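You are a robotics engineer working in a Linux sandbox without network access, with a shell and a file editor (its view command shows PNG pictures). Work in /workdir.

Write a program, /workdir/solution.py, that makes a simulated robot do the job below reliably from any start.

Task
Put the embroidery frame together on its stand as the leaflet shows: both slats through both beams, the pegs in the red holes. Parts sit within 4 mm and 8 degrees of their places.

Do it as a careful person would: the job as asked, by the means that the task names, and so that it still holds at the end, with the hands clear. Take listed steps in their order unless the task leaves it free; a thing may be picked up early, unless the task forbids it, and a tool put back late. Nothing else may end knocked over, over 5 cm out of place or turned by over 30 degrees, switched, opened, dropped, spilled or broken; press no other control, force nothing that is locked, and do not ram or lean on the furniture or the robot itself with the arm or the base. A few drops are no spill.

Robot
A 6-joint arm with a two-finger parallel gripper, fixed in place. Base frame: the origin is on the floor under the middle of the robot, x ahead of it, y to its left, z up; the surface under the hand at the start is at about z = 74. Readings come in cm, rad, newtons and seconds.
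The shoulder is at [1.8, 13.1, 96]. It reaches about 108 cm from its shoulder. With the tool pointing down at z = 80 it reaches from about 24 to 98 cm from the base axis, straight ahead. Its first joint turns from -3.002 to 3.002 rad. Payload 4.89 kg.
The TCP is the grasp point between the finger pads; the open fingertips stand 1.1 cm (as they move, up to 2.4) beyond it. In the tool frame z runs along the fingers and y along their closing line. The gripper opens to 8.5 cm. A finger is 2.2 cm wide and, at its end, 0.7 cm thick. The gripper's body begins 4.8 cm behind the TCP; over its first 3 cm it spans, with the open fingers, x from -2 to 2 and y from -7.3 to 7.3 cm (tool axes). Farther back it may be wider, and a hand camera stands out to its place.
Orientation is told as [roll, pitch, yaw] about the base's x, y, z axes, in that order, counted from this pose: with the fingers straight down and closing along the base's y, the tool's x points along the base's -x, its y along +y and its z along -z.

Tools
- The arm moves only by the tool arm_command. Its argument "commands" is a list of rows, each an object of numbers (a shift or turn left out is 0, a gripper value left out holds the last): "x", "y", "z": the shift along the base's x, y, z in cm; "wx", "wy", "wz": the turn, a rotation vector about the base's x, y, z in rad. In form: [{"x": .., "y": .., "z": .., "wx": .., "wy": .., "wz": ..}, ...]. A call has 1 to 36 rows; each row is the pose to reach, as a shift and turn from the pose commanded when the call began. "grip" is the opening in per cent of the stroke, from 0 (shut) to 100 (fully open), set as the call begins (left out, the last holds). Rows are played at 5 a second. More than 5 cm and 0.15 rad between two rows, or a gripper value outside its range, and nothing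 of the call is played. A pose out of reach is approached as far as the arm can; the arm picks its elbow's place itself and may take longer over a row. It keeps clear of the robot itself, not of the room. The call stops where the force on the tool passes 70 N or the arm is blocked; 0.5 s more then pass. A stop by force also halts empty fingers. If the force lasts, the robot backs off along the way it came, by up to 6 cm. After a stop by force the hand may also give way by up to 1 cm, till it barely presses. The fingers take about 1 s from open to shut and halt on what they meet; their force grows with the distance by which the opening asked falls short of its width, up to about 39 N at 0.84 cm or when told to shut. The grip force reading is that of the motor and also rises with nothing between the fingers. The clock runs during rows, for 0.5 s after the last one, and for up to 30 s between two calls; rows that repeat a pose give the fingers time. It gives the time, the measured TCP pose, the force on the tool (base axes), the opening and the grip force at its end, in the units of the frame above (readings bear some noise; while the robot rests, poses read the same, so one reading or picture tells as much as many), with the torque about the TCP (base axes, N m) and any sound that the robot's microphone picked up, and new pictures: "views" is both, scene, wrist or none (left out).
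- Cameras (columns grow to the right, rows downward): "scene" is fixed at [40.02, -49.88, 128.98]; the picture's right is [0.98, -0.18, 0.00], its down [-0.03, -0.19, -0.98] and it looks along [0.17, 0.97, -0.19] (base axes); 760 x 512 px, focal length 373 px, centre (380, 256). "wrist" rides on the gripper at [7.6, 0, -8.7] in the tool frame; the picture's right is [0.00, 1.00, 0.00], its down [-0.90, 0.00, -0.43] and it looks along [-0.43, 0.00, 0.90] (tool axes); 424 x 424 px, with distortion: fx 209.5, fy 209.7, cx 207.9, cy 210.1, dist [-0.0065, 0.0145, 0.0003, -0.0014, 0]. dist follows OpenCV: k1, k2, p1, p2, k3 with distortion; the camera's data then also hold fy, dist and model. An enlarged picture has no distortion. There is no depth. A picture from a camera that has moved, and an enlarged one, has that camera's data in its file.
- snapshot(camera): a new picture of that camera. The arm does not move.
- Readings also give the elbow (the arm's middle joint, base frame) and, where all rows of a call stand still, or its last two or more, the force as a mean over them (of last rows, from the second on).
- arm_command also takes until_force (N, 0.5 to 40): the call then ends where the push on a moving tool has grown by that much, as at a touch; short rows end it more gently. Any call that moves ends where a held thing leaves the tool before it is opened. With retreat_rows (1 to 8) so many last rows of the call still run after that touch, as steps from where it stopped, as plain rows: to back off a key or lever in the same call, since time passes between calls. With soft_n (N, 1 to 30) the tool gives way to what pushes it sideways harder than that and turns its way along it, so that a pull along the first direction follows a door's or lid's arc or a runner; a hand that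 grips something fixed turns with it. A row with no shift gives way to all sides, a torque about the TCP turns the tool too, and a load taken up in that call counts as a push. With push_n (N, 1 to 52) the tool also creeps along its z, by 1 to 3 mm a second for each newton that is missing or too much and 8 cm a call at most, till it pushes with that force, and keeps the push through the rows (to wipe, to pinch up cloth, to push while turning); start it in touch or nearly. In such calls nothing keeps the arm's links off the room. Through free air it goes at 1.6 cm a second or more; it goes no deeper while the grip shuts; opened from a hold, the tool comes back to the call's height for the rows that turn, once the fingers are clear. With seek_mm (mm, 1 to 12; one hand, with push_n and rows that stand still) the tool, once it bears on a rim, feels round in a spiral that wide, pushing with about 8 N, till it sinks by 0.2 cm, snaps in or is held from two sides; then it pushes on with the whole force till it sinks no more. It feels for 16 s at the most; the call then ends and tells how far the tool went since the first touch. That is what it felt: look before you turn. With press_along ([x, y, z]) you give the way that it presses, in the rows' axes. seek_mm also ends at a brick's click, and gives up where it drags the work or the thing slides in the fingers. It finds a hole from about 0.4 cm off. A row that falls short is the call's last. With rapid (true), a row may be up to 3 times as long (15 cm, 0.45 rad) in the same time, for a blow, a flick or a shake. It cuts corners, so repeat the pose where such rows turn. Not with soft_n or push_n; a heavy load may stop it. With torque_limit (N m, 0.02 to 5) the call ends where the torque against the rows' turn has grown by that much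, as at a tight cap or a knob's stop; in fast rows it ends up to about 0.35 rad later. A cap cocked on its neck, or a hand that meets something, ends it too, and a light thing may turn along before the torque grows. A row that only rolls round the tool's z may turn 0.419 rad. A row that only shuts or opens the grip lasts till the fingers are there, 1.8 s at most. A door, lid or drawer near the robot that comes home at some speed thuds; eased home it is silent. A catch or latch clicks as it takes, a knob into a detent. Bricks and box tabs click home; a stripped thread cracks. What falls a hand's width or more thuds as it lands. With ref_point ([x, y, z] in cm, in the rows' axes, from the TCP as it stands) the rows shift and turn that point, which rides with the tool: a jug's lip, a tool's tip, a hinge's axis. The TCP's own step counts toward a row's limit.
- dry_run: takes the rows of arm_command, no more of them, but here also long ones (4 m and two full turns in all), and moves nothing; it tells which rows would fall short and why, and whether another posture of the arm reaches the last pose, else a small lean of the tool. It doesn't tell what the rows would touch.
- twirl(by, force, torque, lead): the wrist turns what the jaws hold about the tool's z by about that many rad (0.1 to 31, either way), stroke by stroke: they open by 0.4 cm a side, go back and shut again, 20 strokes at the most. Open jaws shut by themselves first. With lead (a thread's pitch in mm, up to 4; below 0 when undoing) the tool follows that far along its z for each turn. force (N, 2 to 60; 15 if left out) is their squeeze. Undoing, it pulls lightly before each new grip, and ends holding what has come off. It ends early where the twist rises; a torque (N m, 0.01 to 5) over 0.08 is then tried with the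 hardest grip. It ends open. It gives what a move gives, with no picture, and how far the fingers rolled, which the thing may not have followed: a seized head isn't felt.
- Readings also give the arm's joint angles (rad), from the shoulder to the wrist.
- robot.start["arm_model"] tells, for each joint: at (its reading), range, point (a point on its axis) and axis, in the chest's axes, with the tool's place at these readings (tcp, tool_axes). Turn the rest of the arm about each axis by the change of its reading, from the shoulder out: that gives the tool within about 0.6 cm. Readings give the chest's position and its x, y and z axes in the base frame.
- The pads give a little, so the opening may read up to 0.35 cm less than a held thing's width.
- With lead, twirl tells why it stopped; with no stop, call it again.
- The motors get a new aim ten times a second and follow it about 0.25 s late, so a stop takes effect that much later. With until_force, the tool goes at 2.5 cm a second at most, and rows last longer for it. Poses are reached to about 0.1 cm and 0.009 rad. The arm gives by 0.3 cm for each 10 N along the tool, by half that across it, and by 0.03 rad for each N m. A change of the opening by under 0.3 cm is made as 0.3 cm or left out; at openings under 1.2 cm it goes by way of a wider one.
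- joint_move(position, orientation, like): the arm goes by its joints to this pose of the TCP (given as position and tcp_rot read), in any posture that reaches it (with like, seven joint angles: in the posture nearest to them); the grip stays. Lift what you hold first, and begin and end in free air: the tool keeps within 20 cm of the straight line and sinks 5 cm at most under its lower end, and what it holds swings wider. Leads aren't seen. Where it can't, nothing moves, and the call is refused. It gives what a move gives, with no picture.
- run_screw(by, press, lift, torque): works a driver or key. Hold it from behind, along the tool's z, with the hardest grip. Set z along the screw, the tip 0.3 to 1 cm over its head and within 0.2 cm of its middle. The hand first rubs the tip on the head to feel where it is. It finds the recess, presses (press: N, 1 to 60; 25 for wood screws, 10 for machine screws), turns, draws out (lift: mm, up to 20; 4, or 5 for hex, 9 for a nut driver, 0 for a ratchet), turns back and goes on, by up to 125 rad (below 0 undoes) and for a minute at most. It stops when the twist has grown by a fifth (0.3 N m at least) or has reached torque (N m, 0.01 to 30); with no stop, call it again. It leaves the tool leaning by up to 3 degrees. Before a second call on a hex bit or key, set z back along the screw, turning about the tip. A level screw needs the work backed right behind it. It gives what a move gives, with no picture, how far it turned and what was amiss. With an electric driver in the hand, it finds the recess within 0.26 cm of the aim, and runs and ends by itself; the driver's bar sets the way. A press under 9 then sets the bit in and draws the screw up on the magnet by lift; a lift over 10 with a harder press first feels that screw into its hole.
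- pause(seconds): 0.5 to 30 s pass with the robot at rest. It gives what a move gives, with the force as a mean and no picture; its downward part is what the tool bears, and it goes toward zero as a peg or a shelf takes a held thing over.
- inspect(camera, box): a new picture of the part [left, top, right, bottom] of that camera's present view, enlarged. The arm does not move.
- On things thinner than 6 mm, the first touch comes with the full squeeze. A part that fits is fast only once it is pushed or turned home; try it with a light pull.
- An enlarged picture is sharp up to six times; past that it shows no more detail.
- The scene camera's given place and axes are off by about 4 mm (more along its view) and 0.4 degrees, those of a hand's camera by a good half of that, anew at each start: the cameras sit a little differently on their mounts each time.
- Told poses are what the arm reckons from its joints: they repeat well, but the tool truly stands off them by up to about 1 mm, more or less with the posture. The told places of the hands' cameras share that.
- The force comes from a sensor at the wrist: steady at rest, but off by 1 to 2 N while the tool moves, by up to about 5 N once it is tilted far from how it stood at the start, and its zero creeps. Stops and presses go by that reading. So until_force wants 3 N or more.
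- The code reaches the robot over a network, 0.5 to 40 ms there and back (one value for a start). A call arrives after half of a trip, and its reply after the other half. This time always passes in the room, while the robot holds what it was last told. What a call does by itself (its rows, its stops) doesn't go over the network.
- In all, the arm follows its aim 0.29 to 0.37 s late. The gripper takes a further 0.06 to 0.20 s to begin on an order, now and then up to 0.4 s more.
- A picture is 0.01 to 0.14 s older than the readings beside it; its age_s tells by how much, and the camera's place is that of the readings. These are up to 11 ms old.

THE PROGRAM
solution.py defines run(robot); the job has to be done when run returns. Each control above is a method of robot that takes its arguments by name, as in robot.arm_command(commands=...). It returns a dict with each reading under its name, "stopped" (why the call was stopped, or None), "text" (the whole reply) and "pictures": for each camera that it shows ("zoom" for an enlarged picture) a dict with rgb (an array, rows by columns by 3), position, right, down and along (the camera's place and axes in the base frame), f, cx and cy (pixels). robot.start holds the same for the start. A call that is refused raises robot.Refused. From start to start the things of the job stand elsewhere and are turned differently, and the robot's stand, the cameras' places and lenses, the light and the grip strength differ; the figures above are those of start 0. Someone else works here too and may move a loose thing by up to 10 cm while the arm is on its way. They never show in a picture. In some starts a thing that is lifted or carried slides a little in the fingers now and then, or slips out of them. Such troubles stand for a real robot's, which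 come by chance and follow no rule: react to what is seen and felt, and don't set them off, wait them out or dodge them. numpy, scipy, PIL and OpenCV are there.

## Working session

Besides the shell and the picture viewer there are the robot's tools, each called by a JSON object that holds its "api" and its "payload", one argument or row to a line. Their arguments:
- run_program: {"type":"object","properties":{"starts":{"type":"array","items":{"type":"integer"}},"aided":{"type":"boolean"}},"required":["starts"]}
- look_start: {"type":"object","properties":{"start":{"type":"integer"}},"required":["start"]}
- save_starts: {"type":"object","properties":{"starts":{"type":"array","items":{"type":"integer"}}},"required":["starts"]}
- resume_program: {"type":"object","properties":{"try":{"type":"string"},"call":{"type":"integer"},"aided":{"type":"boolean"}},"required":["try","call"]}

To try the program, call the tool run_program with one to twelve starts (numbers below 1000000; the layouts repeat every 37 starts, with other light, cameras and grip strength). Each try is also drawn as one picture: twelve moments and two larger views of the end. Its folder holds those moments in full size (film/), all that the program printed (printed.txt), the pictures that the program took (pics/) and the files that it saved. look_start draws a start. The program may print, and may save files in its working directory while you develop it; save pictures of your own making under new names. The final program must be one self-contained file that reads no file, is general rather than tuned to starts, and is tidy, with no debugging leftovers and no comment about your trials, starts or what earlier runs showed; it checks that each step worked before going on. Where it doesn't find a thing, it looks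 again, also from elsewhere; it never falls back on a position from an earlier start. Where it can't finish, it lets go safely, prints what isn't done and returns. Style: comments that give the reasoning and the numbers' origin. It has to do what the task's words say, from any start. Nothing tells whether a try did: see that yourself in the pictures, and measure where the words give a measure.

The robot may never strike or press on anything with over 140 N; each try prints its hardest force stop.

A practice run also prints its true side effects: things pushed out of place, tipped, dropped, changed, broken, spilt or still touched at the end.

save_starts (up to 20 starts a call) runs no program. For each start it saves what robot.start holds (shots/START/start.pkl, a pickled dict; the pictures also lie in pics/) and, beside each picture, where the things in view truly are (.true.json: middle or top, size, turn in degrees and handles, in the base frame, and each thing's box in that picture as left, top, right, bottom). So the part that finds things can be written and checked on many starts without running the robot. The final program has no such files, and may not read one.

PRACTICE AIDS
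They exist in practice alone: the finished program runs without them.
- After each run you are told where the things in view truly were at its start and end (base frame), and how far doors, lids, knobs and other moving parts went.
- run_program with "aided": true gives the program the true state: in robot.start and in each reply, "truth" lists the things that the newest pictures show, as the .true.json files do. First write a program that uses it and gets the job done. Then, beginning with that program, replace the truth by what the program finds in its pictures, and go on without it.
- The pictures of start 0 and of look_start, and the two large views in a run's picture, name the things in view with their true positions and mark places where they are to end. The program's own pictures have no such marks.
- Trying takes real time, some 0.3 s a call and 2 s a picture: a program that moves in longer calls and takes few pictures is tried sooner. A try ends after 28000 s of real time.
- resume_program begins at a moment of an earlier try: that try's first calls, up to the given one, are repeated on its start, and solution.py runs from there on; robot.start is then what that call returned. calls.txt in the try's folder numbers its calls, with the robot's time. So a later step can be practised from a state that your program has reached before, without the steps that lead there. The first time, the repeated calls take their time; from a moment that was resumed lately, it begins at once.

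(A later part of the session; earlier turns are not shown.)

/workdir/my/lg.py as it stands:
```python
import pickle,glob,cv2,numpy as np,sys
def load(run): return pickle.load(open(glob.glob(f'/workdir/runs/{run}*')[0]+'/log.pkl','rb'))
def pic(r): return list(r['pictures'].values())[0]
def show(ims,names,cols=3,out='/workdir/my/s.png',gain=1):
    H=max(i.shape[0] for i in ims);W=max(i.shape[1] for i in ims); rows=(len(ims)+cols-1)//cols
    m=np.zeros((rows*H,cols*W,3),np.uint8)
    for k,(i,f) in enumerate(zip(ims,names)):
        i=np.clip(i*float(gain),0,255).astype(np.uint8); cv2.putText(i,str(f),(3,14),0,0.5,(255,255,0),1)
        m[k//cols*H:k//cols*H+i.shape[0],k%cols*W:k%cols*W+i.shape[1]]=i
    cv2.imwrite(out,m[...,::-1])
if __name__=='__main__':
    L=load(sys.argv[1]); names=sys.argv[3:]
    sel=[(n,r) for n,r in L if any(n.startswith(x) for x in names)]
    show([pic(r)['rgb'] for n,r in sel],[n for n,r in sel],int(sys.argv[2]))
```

View /workdir/my/s.png

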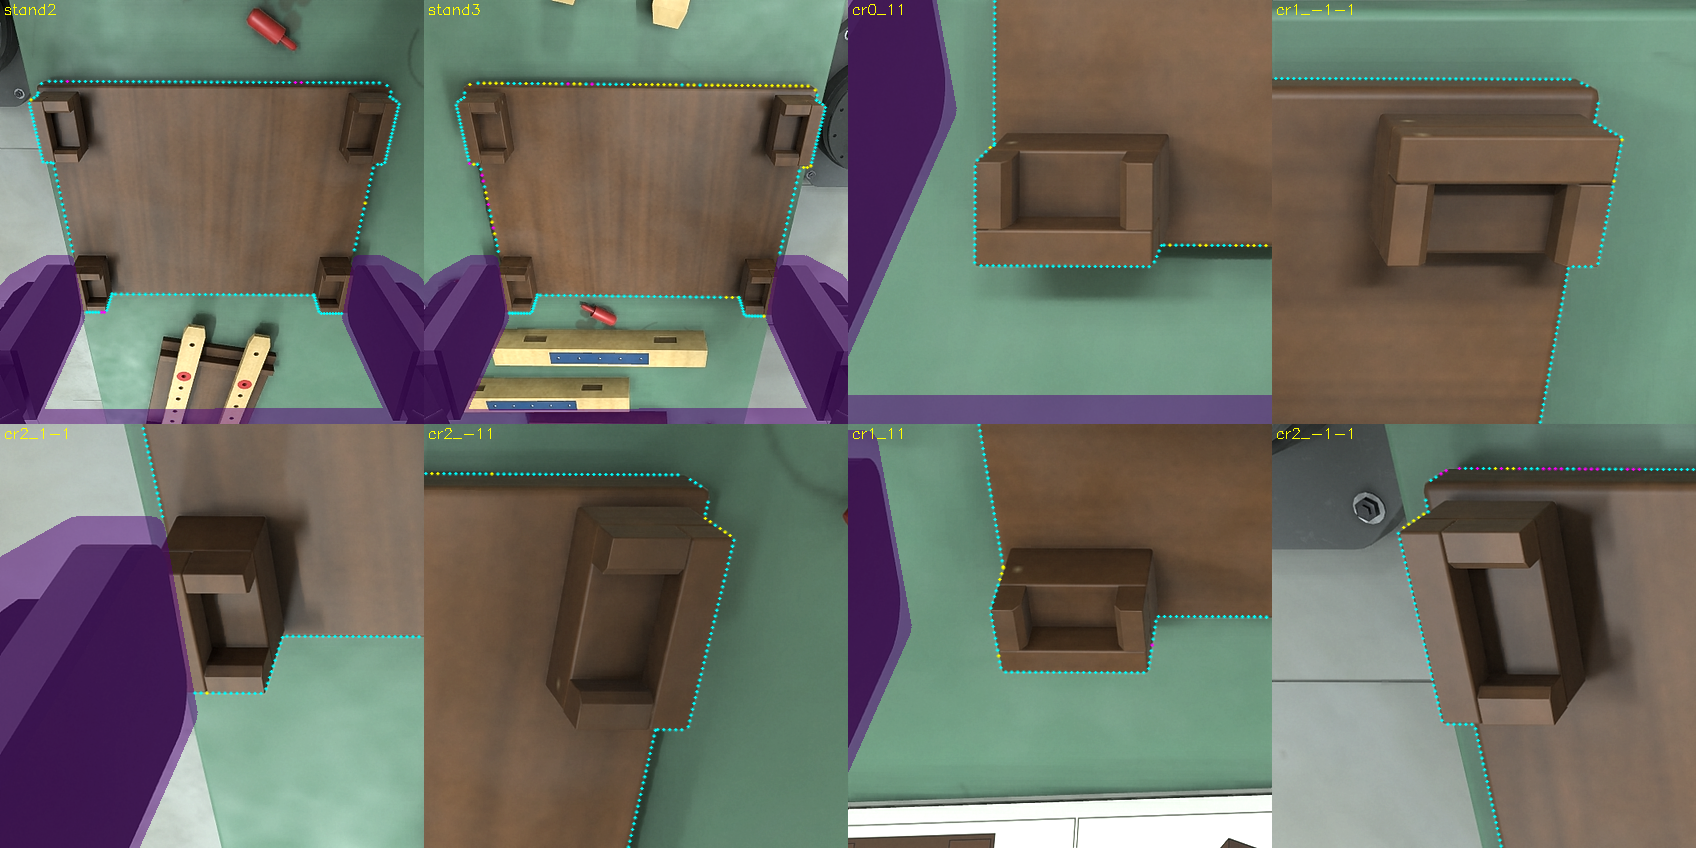

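```bash
cd /workdir && ls -la . src my runs && cat src/10_geom.py src/20_shapes.py
```

```text
.:
total 40
drwxr-xr-x  8 agent agent 4096 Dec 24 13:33 .
drwxr-xr-x 22 root  root  4096 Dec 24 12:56 ..
drwxr-xr-x  2 agent agent 4096 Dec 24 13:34 my
drwxr-xr-x  2 agent agent 4096 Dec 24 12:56 pics
drwxr-xr-x  6 agent agent 4096 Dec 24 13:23 runs
drwxr-xr-x 39 agent agent 4096 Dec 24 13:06 shots
-rw-r--r--  1 agent agent 5989 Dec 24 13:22 solution.py
drwxr-xr-x  2 agent agent 4096 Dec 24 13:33 src
drwxr-xr-x  3 agent agent 4096 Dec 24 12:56 start0

my:
total 15092
drwxr-xr-x 2 agent agent    4096 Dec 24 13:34 .
drwxr-xr-x 8 agent agent    4096 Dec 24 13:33 ..
-rw-r--r-- 1 agent agent    3911 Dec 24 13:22 base.py
-rw-r--r-- 1 agent agent     176 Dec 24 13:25 c006.npy
-rw-r--r-- 1 agent agent    3285 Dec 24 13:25 cal1.py
-rw-r--r-- 1 agent agent    1780 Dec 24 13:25 cal2.py
-rw-r--r-- 1 agent agent    1162 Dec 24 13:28 col.py
-rw-r--r-- 1 agent agent    1364 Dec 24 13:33 dev.py
-rw-r--r-- 1 agent agent    2549 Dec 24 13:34 dims.py
-rw-r--r-- 1 agent agent    1538 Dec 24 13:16 e1.py
-rw-r--r-- 1 agent agent    2078 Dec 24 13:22 e2.py
-rw-r--r-- 1 agent agent  117073 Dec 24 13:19 l1.png
-rw-r--r-- 1 agent agent   98554 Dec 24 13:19 l2.png
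-rw-r--r-- 1 agent agent    2050 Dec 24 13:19 lay.py
-rw-r--r-- 1 agent agent    1051 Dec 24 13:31 leaf.py
-rw-r--r-- 1 agent agent     855 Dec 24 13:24 lg.py
-rw-r--r-- 1 agent agent    1301 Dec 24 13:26 meas.py
-rw-r--r-- 1 agent agent     909 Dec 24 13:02 mont.py
-rw-r--r-- 1 agent agent     423 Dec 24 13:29 ortho.py
-rw-r--r-- 1 agent agent    1527 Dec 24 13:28 prof.py
-rw-r--r-- 1 agent agent 1628817 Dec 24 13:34 s.png
-rw-r--r-- 1 agent agent 2886073 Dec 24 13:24 s1.png
-rw-r--r-- 1 agent agent 3315331 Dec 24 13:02 scenes0.png
-rw-r--r-- 1 agent agent 3024353 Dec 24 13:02 scenes12.png
-rw-r--r-- 1 agent agent 1159704 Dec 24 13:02 scenes18.png
-rw-r--r-- 1 agent agent 3122359 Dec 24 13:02 scenes6.png
-rw-r--r-- 1 agent agent    1045 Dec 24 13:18 sheet.py
-rw-r--r-- 1 agent agent    1247 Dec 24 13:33 t1.py

runs:
total 24
drwxr-xr-x 6 agent agent 4096 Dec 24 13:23 .
drwxr-xr-x 8 agent agent 4096 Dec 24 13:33 ..
drwxr-xr-x 3 agent agent 4096 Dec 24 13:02 002_start1
drwxr-xr-x 4 agent agent 4096 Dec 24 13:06 004_start0
drwxr-xr-x 4 agent agent 4096 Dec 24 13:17 005_start0
drwxr-xr-x 4 agent agent 4096 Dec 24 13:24 006_start6

src:
total 32
drwxr-xr-x 2 agent agent  4096 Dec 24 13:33 .
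drwxr-xr-x 8 agent agent  4096 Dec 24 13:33 ..
-rw-r--r-- 1 agent agent  1811 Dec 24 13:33 10_geom.py
-rw-r--r-- 1 agent agent  6213 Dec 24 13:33 20_shapes.py
-rw-r--r-- 1 agent agent 11336 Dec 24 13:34 30_vision.py
import itertools

import cv2
import numpy as np
from scipy.ndimage import gaussian_filter1d
from scipy.spatial.transform import Rotation

# ----------------------------------------------------------------------------
# Geometry. Lengths are cm, angles rad, and a pose is a 4 x 4 matrix.
# ----------------------------------------------------------------------------

EX, EY, UP = np.eye(3)


def unit(v):
    return np.asarray(v, float) / max(np.linalg.norm(v), 1e-12)


def heading(angle):
    return np.array([np.cos(angle), np.sin(angle), 0.0])


def bearing(v):
    return np.arctan2(v[1], v[0])


def rot(rotvec):
    return cv2.Rodrigues(np.asarray(rotvec, float))[0]


def rotvec(matrix):
    return Rotation.from_matrix(matrix[:3, :3]).as_rotvec()


def pose(position=(0, 0, 0), rotation=np.eye(3)):
    t = np.eye(4)
    t[:3, :3], t[:3, 3] = rotation, position
    return t


def flat_pose(position, yaw):
    return pose(position, rot(yaw * UP))


def inverse(t):
    return pose(-t[:3, 3] @ t[:3, :3], t[:3, :3].T)


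def apply(t, points):
    return np.asarray(points, float) @ t[:3, :3].T + t[:3, 3]


def shifted(t, shift):
    return pose(t[:3, 3] + shift, t[:3, :3])


def nudged(t, step):
    """The pose after a shift and a turn (six numbers) in its own axes."""
    return t @ pose(step[:3], rot(step[3:]))


def turn_between(a, b):
    """The shortest rotation that takes direction a to direction b."""
    axis = np.cross(a, b)
    return rot(unit(axis) * np.arctan2(np.linalg.norm(axis), np.dot(a, b)))


def distance(a, b):
    return np.linalg.norm(a[:3, 3] - b[:3, 3])


def angle_between(a, b):
    return np.linalg.norm(rotvec(a[:3, :3].T @ b[:3, :3]))


def corners(box):
    """A box is ((x0, x1), (y0, y1), (z0, z1))."""
    return np.array(list(itertools.product(*box)), float)


# ----------------------------------------------------------------------------
# The kit. All sizes were measured in enlarged pictures of the hand camera.
# ----------------------------------------------------------------------------

OTHER, GREEN, WOOD, BROWN, RED, BLUE, WHITE, HAND = range(8)

TABLE_Z = 74.0
BEAM_HALF = np.array([13.0, 1.5, 1.55])
SLAT_HALF = np.array([15.0, 1.3, 0.4])
CRADLE_Y = 8.4          # the beams lie this far to either side of the stand's middle
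CRADLE_FLOOR = 4.0      # above the table; the cradles' walls are 1.2 higher
CRADLE_WALL = 1.2
SLOT_X = 8.1            # slots from the beam's middle, at half its height
RING_X = 6.2            # red holes from the slat's middle
PEG_RADIUS = 0.7
PEG_HEAD = 3.05
PEG_PIN = 1.6


class Patch:
    """A convex piece of one colour; its outline is what a picture is matched to."""

    def __init__(self, colour, points, rounding=0.0, painted=False):
        self.colour, self.points = colour, np.asarray(points, float)
        self.rounding = rounding    # radius of its edges, around the points
        self.painted = painted      # lies on the top face and shows from above only


class Shape:
    """How a kind of thing looks (patches) and what room it takes (boxes)."""

    def __init__(self, name, patches, boxes):
        self.name, self.patches, self.boxes = name, patches, np.array(boxes, float)
        self.points = np.vstack([p.points for p in patches])


def circle(radius, count=40):
    return radius * np.array([heading(a) for a in np.arange(count) * 2 * np.pi / count])


def rounded_box(colour, box, radius):
    return Patch(colour, corners(np.array(box) + [radius, -radius]), radius)


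def bar(stations):
    """Corners of cross sections (x, half width, half height) along a bar."""
    return np.vstack([corners(((x,), (-w, w), (-h, h))) for x, w, h in stations])


def turned(stations):
    """Points on circles (x, radius) about the x axis."""
    return np.vstack([np.roll(circle(r), 1, axis=1) + x * EX for x, r in stations])


def centred(half):
    return [(-h, h) for h in half]


# Long things run along their x. Sections in between keep an outline whole when
# one end of a held bar lies behind the camera.
BEAM = Shape("beam", [
    Patch(WOOD, bar([(x, *BEAM_HALF[1:]) for x in np.linspace(-13, 13, 5)])),
    Patch(BLUE, corners(((-6, 6), (-1, 1), (BEAM_HALF[2] + 0.05,))), painted=True),
], [centred(BEAM_HALF)])

SLAT = Shape("slat", [
    Patch(WOOD, bar([(x, *SLAT_HALF[1:]) for x in np.linspace(-13.8, 13.8, 7)]
                    + [(x, 0.95, 0.22) for x in (-15, 15)])),
    *[Patch(RED, circle(0.94) + (x, 0, 0.41), painted=True) for x in (-RING_X, RING_X)],
], [centred(SLAT_HALF)])

# A peg's origin is at its shoulder, and its pin points along x.
PEG = Shape("peg", [
    Patch(RED, turned([(-PEG_HEAD, 0.47), (0.3 - PEG_HEAD, PEG_RADIUS), (0, PEG_RADIUS)])),
    Patch(RED, turned([(0, 0.3), (PEG_PIN - 0.25, 0.3), (PEG_PIN, 0.18)])),
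], [((-PEG_HEAD, 0), (-0.7, 0.7), (-0.7, 0.7)), ((0, PEG_PIN), (-0.3, 0.3), (-0.3, 0.3))])

# The things below have their origin on the table. The beams run along the stand's x.
STAND_PLATE = ((-14.8, 14.8), (-11.5, 11.5), (0, 1.6))
STAND_POSTS = [(sorted((11.1 * a, 14.05 * a)), (y - 2.5, y + 2.5), (1.6, CRADLE_FLOOR + CRADLE_WALL))
               for a in (-1, 1) for y in (-CRADLE_Y, CRADLE_Y)]
STAND = Shape("stand", [rounded_box(BROWN, STAND_PLATE, 0.25)]
              + [rounded_box(BROWN, post, 0.05) for post in STAND_POSTS],
              [STAND_PLATE] + STAND_POSTS)

BLOCK_BOX = ((-10, 10), (-2.5, 2.5), (0, 2))
BLOCK = Shape("peg block", [rounded_box(BROWN, BLOCK_BOX, 0.02)], [BLOCK_BOX])

REST_BOXES = [((-10, 10), (-7.5, 7.5), (0, 0.9))] + [
    ((x - 0.45, x + 0.45), (-7.3, 7.3), (0.9, 1.9)) for x in (-7.9, 7.9)]
REST = Shape("slat rest", [rounded_box(BROWN, box, 0.05) for box in REST_BOXES], REST_BOXES)

# The leaflet leans back by 30 degrees from its front edge (x); y points to its back.
LEAFLET = Shape("leaflet", [
    Patch(WHITE, [(x, y, z) for x in (-20.6, 20.6) for y, z in ((0, 0), (15, 25.6))]),
], [((-20.6, 20.6), (15 * k / 10, 18), (2.56 * k, 2.56 * (k + 1))) for k in range(10)])


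class Thing:
    def __init__(self, shape, place):
        self.shape, self.pose = shape, place

    @property
    def position(self):
        return self.pose[:3, 3]

    @property
    def axis(self):
        return self.pose[:3, 0]

    def points(self):
        return apply(self.pose, self.shape.points)

    def gap_to(self, points):
        """Each point's distance from the thing, below 0 inside it."""
        local = apply(inverse(self.pose), points)[:, None]
        out = np.maximum(self.shape.boxes[:, :, 0] - local, local - self.shape.boxes[:, :, 1])
        return (np.linalg.norm(np.maximum(out, 0), axis=2) + np.minimum(out.max(2), 0)).min(1)


# ----------------------------------------------------------------------------
# The hand, in the tool's axes: the maker's figures, and the rest from pictures.
# ----------------------------------------------------------------------------

FULL_GAP = 8.53
CAMERA = pose((7.576, 0, -8.718),
              np.array([[0, 1, 0], unit([-0.903, 0, -0.43]), unit([-0.43, 0, 0.903])]).T)


def fingertip(gap):
    """How far the tips stand beyond the TCP: the fingers swing on 5.7 cm links."""
    return np.sqrt(5.715 ** 2 - (gap / 2 - 0.5) ** 2) - 3.25


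def hand_pieces(gap):
    """Corner sets of the convex pieces of both fingers and the palm."""
    tip, pad = fingertip(gap), gap / 2
    finger = [
        np.vstack([corners(((-1.1, 1.1), (pad, pad + 0.7), (tip,))),
                   corners(((-1.1, 1.1), (pad, pad + 1.3), (tip - 1.0, tip - 3.8)))]),
        np.vstack([corners(((-1.4, 1.4), (pad, pad + 1.6), (tip - 3.8,))),
                   corners(((-1.4, 1.4), (pad, pad + 3.2), (tip - 5.6,)))]),
        np.vstack([corners(((-2.0, 2.0), (pad, pad + 1.4), (tip - 4.2,))),
                   corners(((-1.4, 1.4), (pad, pad + 3.2), (tip - 5.6,))),
                   corners(((-2.0, 2.0), (0.5, 6.2 + 0.13 * gap), (-8.0, -9.5)))]),
    ]
    palm = corners(((-2.0, 2.0), (-3.0, 3.0), (-4.8, -9.5)))
    return finger + [piece * (1, -1, 1) for piece in finger] + [palm]
```

```bash
cd /workdir && cat src/30_vision.py && cat my/base.py my/dev.py
```

```text
# ----------------------------------------------------------------------------
# Seeing
# ----------------------------------------------------------------------------

def log_chroma(rgb):
    logs = np.log(cv2.GaussianBlur(rgb.astype(np.float32), (0, 0), 0.8) + 6)
    return logs[..., [0, 2]] - logs[..., [1]]


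def white_balance(rgb):
    """(Chroma of grey, brightness of the table), from the green table top; or None."""
    chroma = log_chroma(rgb)
    green = (chroma[..., 0] < -0.1) & (chroma[..., 1] < -0.02) & (rgb[..., 1] > 35)
    if green.sum() < 3000:
        return None
    # In any light, grey lies this far from the table's green.
    return np.median(chroma[green], axis=0) + (0.23, 0.14), np.median(rgb[green][:, 1])


def classify(rgb, balance):
    """Each pixel's material, by its hue around grey, which shade hardly changes."""
    grey, table = balance
    chroma = log_chroma(rgb) - grey
    hue = np.degrees(np.arctan2(chroma[..., 1], chroma[..., 0]))
    strength = np.linalg.norm(chroma, axis=2)
    light = cv2.GaussianBlur(rgb[..., 1], (0, 0), 0.8) / table
    labels = np.full(hue.shape, OTHER, np.uint8)
    labels[(strength < 0.13) & (light > 1.25)] = WHITE
    labels[(hue < -112) & (strength > 0.09)] = GREEN
    labels[(hue > -92) & (hue < -54) & (strength > 0.17)] = WOOD
    labels[(hue >= -54) & (hue < -18) & (strength > 0.1)] = BROWN
    labels[(hue >= -54) & (hue < -40) & (strength > 0.17) & (light > 1.15)] = WOOD
    labels[(hue > -22) & (hue < 16) & (strength > 0.5)] = RED
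    labels[(hue > 105) & (hue < 165) & (strength > 0.22)] = BLUE
    return labels


class Lens:
    """A camera's true seat and white balance, shared by all its pictures."""

    def __init__(self, seat):
        self.seat, self.balance = seat, None


class View:
    """A picture without distortion, and the pose of what carried the camera."""

    def __init__(self, picture, lens, carrier, gap=None):
        self.lens, self.carrier = lens, carrier
        self.rgb = np.asarray(picture["rgb"], np.float32)
        self.f, self.centre = picture["f"], np.array([picture["cx"], picture["cy"]])
        self.size = np.array(self.rgb.shape[1::-1])
        self.labels = classify(self.rgb, lens.balance)
        for piece in hand_pieces(gap) if gap is not None else ():
            uv = self.pixels(apply(inverse(lens.seat), piece))
            outline = cv2.convexHull(np.clip(uv, -2e4, 2e4).astype(np.int32))
            cv2.fillConvexPoly(self.labels, outline, HAND)
            cv2.polylines(self.labels, [outline], True, HAND, int(0.02 * self.f))

    @property
    def camera(self):
        return self.carrier @ self.lens.seat

    def pixels(self, local):
        return self.centre + self.f * local[..., :2] / np.maximum(local[..., 2:], 0.5)

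    def project(self, points):
        return self.pixels(apply(inverse(self.camera), points))

    def on_plane(self, uv, z):
        """Where the rays of these pixels meet the level z."""
        uv = np.atleast_2d(uv)
        rays = np.c_[(uv - self.centre) / self.f, np.ones(len(uv))] @ self.camera[:3, :3].T
        eye = self.camera[:3, 3]
        return eye + rays * ((z - eye[2]) / np.minimum(rays[:, 2], -1e-3))[:, None]

    def label_at(self, uv):
        """What lies outside the picture counts as hidden by the hand."""
        ij = np.rint(uv).astype(int)
        inside = ((ij >= 0) & (ij < self.size)).all(-1)
        ij = np.clip(ij, 0, self.size - 1)
        return np.where(inside, self.labels[ij[..., 1], ij[..., 0]], HAND)


def within(outline, uv, margin=0.0):
    """Which pixels lie inside a convex outline, or less than margin outside it."""
    sides = np.roll(outline, -1, axis=0) - outline
    normals = sides[:, ::-1] * (1, -1) / (np.linalg.norm(sides, axis=1)[:, None] + 1e-9)
    return (uv @ normals.T - (outline * normals).sum(1)).max(1) < margin


def outline_samples(view, thing):
    """Points on a thing's visible outlines: (own coordinates, pixel, normal, rounding, colour)."""
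    to_camera = inverse(view.camera) @ thing.pose
    from_above = inverse(to_camera)[2, 3] > thing.shape.points[:, 2].max()
    outlines = []
    for patch in thing.shape.patches:
        points = patch.points[apply(to_camera, patch.points)[:, 2] > 1.0]
        if len(points) > 2 and (from_above or not patch.painted):
            uv = view.pixels(apply(to_camera, points))
            order = cv2.convexHull(uv.astype(np.float32), returnPoints=False)[:, 0]
            if len(order) > 2:
                outlines.append((patch, points[order], uv[order]))
    samples = []
    for patch, points, uv in outlines:
        sides = np.roll(uv, -1, axis=0) - uv
        lengths = np.linalg.norm(sides, axis=1) + 1e-9
        ends = np.cumsum(lengths)
        along = np.arange(0.5, ends[-1], np.clip(ends[-1] / 60, 2.0, 6.0))
        side = np.searchsorted(ends, along)
        share = (1 - (ends[side] - along) / lengths[side])[:, None]
        # Even steps in the picture are even steps of 1 / depth.
        nearness = 1 / apply(to_camera, points)[:, 2:]
        a, b = (1 - share) * nearness[side], share * np.roll(nearness, -1, axis=0)[side]
        own = (a * points[side] + b * np.roll(points, -1, axis=0)[side]) / (a + b)
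        normal = (sides[:, ::-1] * (1, -1) / lengths[:, None])[side]
        rounding = patch.rounding * view.f * (a + b)[:, 0]
        at = uv[side] + share * sides[side] + normal * rounding[:, None]
        keep = np.all([view.label_at(at + k * normal) != HAND for k in (-4, 4)], axis=0)
        for other, _, other_uv in outlines:
            if other is not patch and other.colour == patch.colour:
                keep &= ~within(other_uv, at + 2 * normal, other.rounding * view.f * nearness.mean())
        samples.append((own[keep], at[keep], normal[keep], rounding[keep],
                        np.full(keep.sum(), patch.colour)))
    return [np.concatenate(column) for column in zip(*samples)]


def find_edges(view, at, normal, colour, reach):
    """For each outline sample, how many pixels out its colour truly ends; NaN if nowhere near."""
    half = int(np.ceil(reach)) + 6
    steps = np.arange(-half, half + 1)
    labels = view.label_at(at[:, None] + steps[:, None] * normal[:, None])
    # At a glancing angle the brown varnish mirrors the table and turns the hue of wood.
    alike = (labels == colour[:, None]) | ((labels == WOOD) & (colour[:, None] == BROWN))
    own, foreign = np.cumsum(alike, axis=1), np.cumsum(~alike & (labels != HAND), axis=1)
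    # Three pixels of the colour on the inner side, three of another on the outer.
    k = np.arange(4, len(steps) - 4)
    quality = own[:, k] - own[:, k - 3] + foreign[:, k + 3] - foreign[:, k]
    best = np.argmax(quality - 1.5 * np.abs(steps[k]) / half, axis=1)
    found = quality[np.arange(len(at)), best] >= 5
    rough = steps[k][best] + 0.5
    # The steepest change from the inner to the outer colour places the edge within a pixel.
    fine = np.arange(-5, 5.01, 0.5)
    tangent = normal[:, ::-1] * (1, -1)
    line = at[:, None] + (rough[:, None] + fine)[..., None] * normal[:, None]
    profile = sum(cv2.remap(view.rgb, (line + s * tangent[:, None]).astype(np.float32), None,
                            cv2.INTER_LINEAR, borderMode=cv2.BORDER_REPLICATE) for s in (-1, 0, 1))
    change = profile[:, -6:-2].mean(1) - profile[:, 2:6].mean(1)
    slope = gaussian_filter1d(np.einsum("nsc,nc->ns", profile, change), 1.4, axis=1, order=1)
    peak = 5 + np.argmax(slope[:, 5:-5], axis=1)
    before, top, after = (slope[np.arange(len(at)), peak + s] for s in (-1, 0, 1))
    found &= (top >= before) & (top >= after)
    offset = rough + fine[peak] + 0.25 * (before - after) / np.minimum(before - 2 * top + after, -1e-9)
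    return np.where(found & (np.abs(offset) < reach + 1), offset, np.nan)


class Edges:
    """The edges of one thing found in one view, and how they change with its pose."""

    def __init__(self, view, thing, reach):
        self.view, self.thing, self.expected, self.own = view, thing, 0, np.zeros((0, 3))
        self.scale = view.f / np.linalg.norm(thing.position - view.camera[:3, 3])  # pixels a cm
        samples = outline_samples(view, thing)
        if samples and len(samples[0]):
            own, at, normal, rounding, colour = samples
            self.scale = view.f / np.median(apply(inverse(view.camera) @ thing.pose, own)[:, 2])
            offset = find_edges(view, at, normal, colour, max(reach * self.scale, 1.5))
            ok = ~np.isnan(offset)
            self.expected, self.own, self.normal = len(own), own[ok], normal[ok]
            self.seen = ((at * normal).sum(1) + offset - rounding)[ok]

    def misfit(self):
        """Pixels off, and their change with a nudge of the thing and of the camera."""
        to_camera = inverse(self.view.camera) @ self.thing.pose
        local = apply(to_camera, self.own)
        off = (self.view.pixels(local) * self.normal).sum(1) - self.seen
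        pull = np.c_[self.normal, -(self.normal * local[:, :2]).sum(1) / local[:, 2]]
        pull *= self.view.f / local[:, 2:]
        own_pull = pull @ to_camera[:3, :3]
        return off, np.c_[own_pull, np.cross(self.own, own_pull)], -np.c_[pull, np.cross(local, pull)]


def fit(things, views, slack, reaches=(0.6, 0.3, 0.15, 0.1), lens=None):
    """Move things till their outlines match the views; gives the share of outline that does.

    slack tells how far each of a thing's six freedoms is expected to be off, and the
    reaches how far (cm) an edge is looked for in each round. With a lens, that
    camera's seat is adjusted as well.
    """
    starts = [thing.pose for thing in things] + ([CAMERA] if lens else [])
    # The hand's camera is said to be off by some 2.5 mm and 0.25 degrees.
    stiffness = 1 / np.r_[np.tile(slack, len(things)), [0.25] * 3 + [0.004] * 3 if lens else []] ** 2
    for reach in reaches:
        edges = [(k, Edges(view, thing, reach)) for k, thing in enumerate(things) for view in views]
        for _ in range(4):
            now = [thing.pose for thing in things] + ([lens.seat] if lens else [])
            moved = [inverse(a) @ b for a, b in zip(starts, now)]
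            normal = np.diag(stiffness)
            right = -stiffness * np.concatenate([np.r_[m[:3, 3], rotvec(m)] for m in moved])
            for k, found in edges:
                if len(found.own):
                    off, by_thing, by_camera = found.misfit()
                    rows = np.zeros((len(off), len(stiffness)))
                    rows[:, 6 * k:6 * k + 6] = by_thing
                    if lens:
                        rows[:, -6:] = by_camera
                    # Neighbouring samples err alike, so each counts as good to a pixel only.
                    weights = 1 / (1 + (off / max(0.25 * reach * found.scale, 0.5)) ** 2)
                    normal += rows.T @ (rows * weights[:, None])
                    right -= rows.T @ (weights * off)
            step = np.linalg.solve(normal, right).reshape(-1, 6)
            for thing, change in zip(things, step):
                thing.pose = nudged(thing.pose, change)
            if lens:
                lens.seat = nudged(lens.seat, step[-1])
    matched = sum((np.abs(e.misfit()[0]) < max(0.05 * e.scale, 1.0)).sum() for _, e in edges if len(e.own))
    return matched / max(sum(e.expected for _, e in edges), 20)


import numpy as np, cv2, pickle
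from scipy.spatial.transform import Rotation as Rot
R0=np.diag([-1.,1,-1]); Z=np.array([0,0,1.])
def rot(v): return Rot.from_rotvec(v).as_matrix()
def rv(R): return Rot.from_matrix(R).as_rotvec()
def Rz(a): return rot([0,0,a])
def Ry(a): return rot([0,a,0])
def Rx(a): return rot([a,0,0])
def unit(v): v=np.array(v,float); return v/np.linalg.norm(v)
def hv(a): return np.array([np.cos(a),np.sin(a),0])
def toolR(yaw,pitch=0): return Rz(yaw)@Ry(pitch)@R0
def readR(r): return Rot.from_euler('xyz',r['tcp_rot']).as_matrix()@R0
CAM=np.array([7.6,0,-8.7]); ALONG=unit([-0.43,0,0.903])
def ik(p,R):
    z=R[:,2]; W=p-24.2*z-[6,0,96]; r=np.hypot(*W[:2])
    q1=np.arctan2(W[1],W[0])-np.arcsin(13.4/r); u=hv(q1); n=np.cross(Z,u)
    f=unit(z-(z@n)*n); e=np.cross(f,n); P=W-10*e; a,b=P@u,P[2]; D=np.hypot(a,b)
    c=(D*D-42.5**2-39.2**2)/(2*42.5*39.2); q4=np.arccos(np.clip(c,-1,1))
    q2=np.arctan2(a,b)-np.arctan2(39.2*np.sin(q4),42.5+39.2*np.cos(q4))
    q5=q2+q4+np.pi/2-np.arctan2(e@u,e[2]); q6=np.pi/2-np.arcsin(z@n)
    q7=np.arctan2(np.cross(-e,R[:,0])@z,-e@R[:,0])
    return np.array([q1,q2,0,q4,q5,q6,q7]),81.7-D
class A:
    def __init__(s,robot):
        s.rb=robot; s.r=robot.start; s.p=np.array(s.r['position']); s.R=readR(s.r); s.log=[]
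    def meas(s): return np.array(s.r['position']),readR(s.r)
    def go(s,p,R=None,step=4.0,hold=1,quiet=False,**kw):
        R=s.R if R is None else R
        p=np.array(p,float); d=p-s.p; w=rv(R@s.R.T)
        if ik(p,R)[1]<0.2: print('UNREACHABLE',p,ik(p,R)); return None
        n=max(1,int(np.ceil(max(np.linalg.norm(d)/step,np.linalg.norm(w)/0.13))))
        rows=[dict(zip(('x','y','z','wx','wy','wz'),map(float,np.r_[d,w]*(i+1)/n))) for i in range(n)]
        rows+= [rows[-1]]*min(hold,36-n)
        s.r=s.rb.arm_command(commands=rows,**kw)
        pm,Rm=s.meas()
        if not quiet: print('go',np.round(p,2),'err',np.round(pm-p,2),np.round(rv(Rm@R.T),4),s.r['stopped'],s.r['contact_force'],s.r['torque'],s.r['finger_gap'],s.r['finger_force'])
        if s.r['stopped'] or 'out of reach' in s.r['text']: s.p,s.R=pm,Rm; print(s.r['text'])
        else: s.p,s.R=p,R
        return s.r
    def turn(s,p,R):
        # keep the last joint inside its range
        q0=ik(s.p,s.R)[0][6]; q1=ik(np.array(p,float),R)[0][6]
        if abs(q1-q0)>2.5:
            pm=(s.p+p)/2; Rm=s.R@Rz((q1-q0)/2); s.go(pm,Rm,hold=0,quiet=True)
        return s.go(p,R)
    def view(s,target,yaw,pitch,dist):
        R=toolR(yaw,pitch)
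        return s.turn(np.array(target)-R@ALONG*dist-R@CAM,R)
    def viewd(s,target,d,spin,dist):
        # camera looks along d, spun about it
        R=toolR(spin,0.4445); d=unit(d); ax=np.cross(-Z,d); R=rot(ax/max(1e-9,np.linalg.norm(ax))*np.arccos(-d[2]))@R
        return s.turn(np.array(target)-d*dist-R@CAM,R)
    def zoom(s,target,z,name=None):
        c=s.p+s.R@CAM; v=s.R.T@(np.array(target)-c)
        X=np.array([v[1],v@[-0.903,0,-0.43],v@[-0.43,0,0.903]])
        u=208+209.5*X[0]/X[2]; w=210+209.5*X[1]/X[2]; h=212/z
        u=np.clip(u,h,424-h); w=np.clip(w,h,424-h)
        r=s.rb.inspect(camera='wrist',box=[int(u-h),int(w-h),int(u+h),int(w+h)])
        r['arm']={k:v for k,v in s.r.items() if k not in('pictures','truth')}
        s.log.append((name,r)); return r
    def scene(s,target,z,name=None):
        c=s.rb.start['pictures']['scene'] if 'scene' in s.rb.start.get('pictures',{}) else s.rb.snapshot(camera='scene')['pictures']['scene']
        v=np.array(target)-c['position']; u=c['cx']+c['f']*(v@c['right'])/(v@c['along']); w=c['cy']+c['f']*(v@c['down'])/(v@c['along'])
        a,b=380/z,256/z; u=np.clip(u,a,760-a); w=np.clip(w,b,512-b)
        r=s.rb.inspect(camera='scene',box=[int(u-a),int(w-b),int(u+a),int(w+b)]); r['arm']={k:v for k,v in s.r.items() if k not in('pictures','truth')}; s.log.append((name,r)); return r
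    def save(s,f='log.pkl'): pickle.dump(s.log,open(f,'wb'))
import sys,glob,pickle; sys.path.insert(0,'/workdir/my')
from lg import load,pic,show
def lib(upto='99'):
    return ''.join(open(f).read() for f in sorted(glob.glob('/workdir/src/[0-9]*.py')) if f.split('/')[-1][:2]<=upto)
exec(compile(lib(),'lib','exec'))
def tcp(r): return pose(r['position'],Rotation.from_euler('xyz',r['tcp_rot']).as_matrix()@np.diag([-1.,1,-1]))
def mkview(r,lens):
    p=pic(r)
    if lens.balance is None: lens.balance=white_balance(p['rgb'])
    return View(p,lens,tcp(r['arm']),r['arm']['finger_gap'])
PAL=np.array([[90,90,90],[0,140,0],[240,200,100],[110,60,20],[255,0,0],[0,0,255],[255,255,255],[0,0,0]],np.uint8)
def draw(v,things,reach=0.1,lab=False):
    im=PAL[v.labels].copy() if lab else np.clip(v.rgb*1.3,0,255).astype(np.uint8)
    if not lab: im[v.labels==HAND]=im[v.labels==HAND]//2+np.array([40,0,60],np.uint8)
    for t in things:
        s=outline_samples(v,t)
        if not s or not len(s[0]): continue
        own,at,n,r,c=s; off=find_edges(v,at,n,c,max(1.5,reach*v.f/np.linalg.norm(t.position-v.camera[:3,3])))
        for a,o in zip(at,off): cv2.circle(im,(int(a[0]*16),int(a[1]*16)),16,(255,0,255) if np.isnan(o) else (0,255,255) if abs(o)<1 else (255,255,0),-1,cv2.LINE_AA,4)
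    return im
def desc(T): return '%s yaw %.2f tilt %s'%(np.round(T[:3,3],3),np.degrees(bearing(T[:3,0])),np.round(np.degrees(T[2,:2]),2))
```

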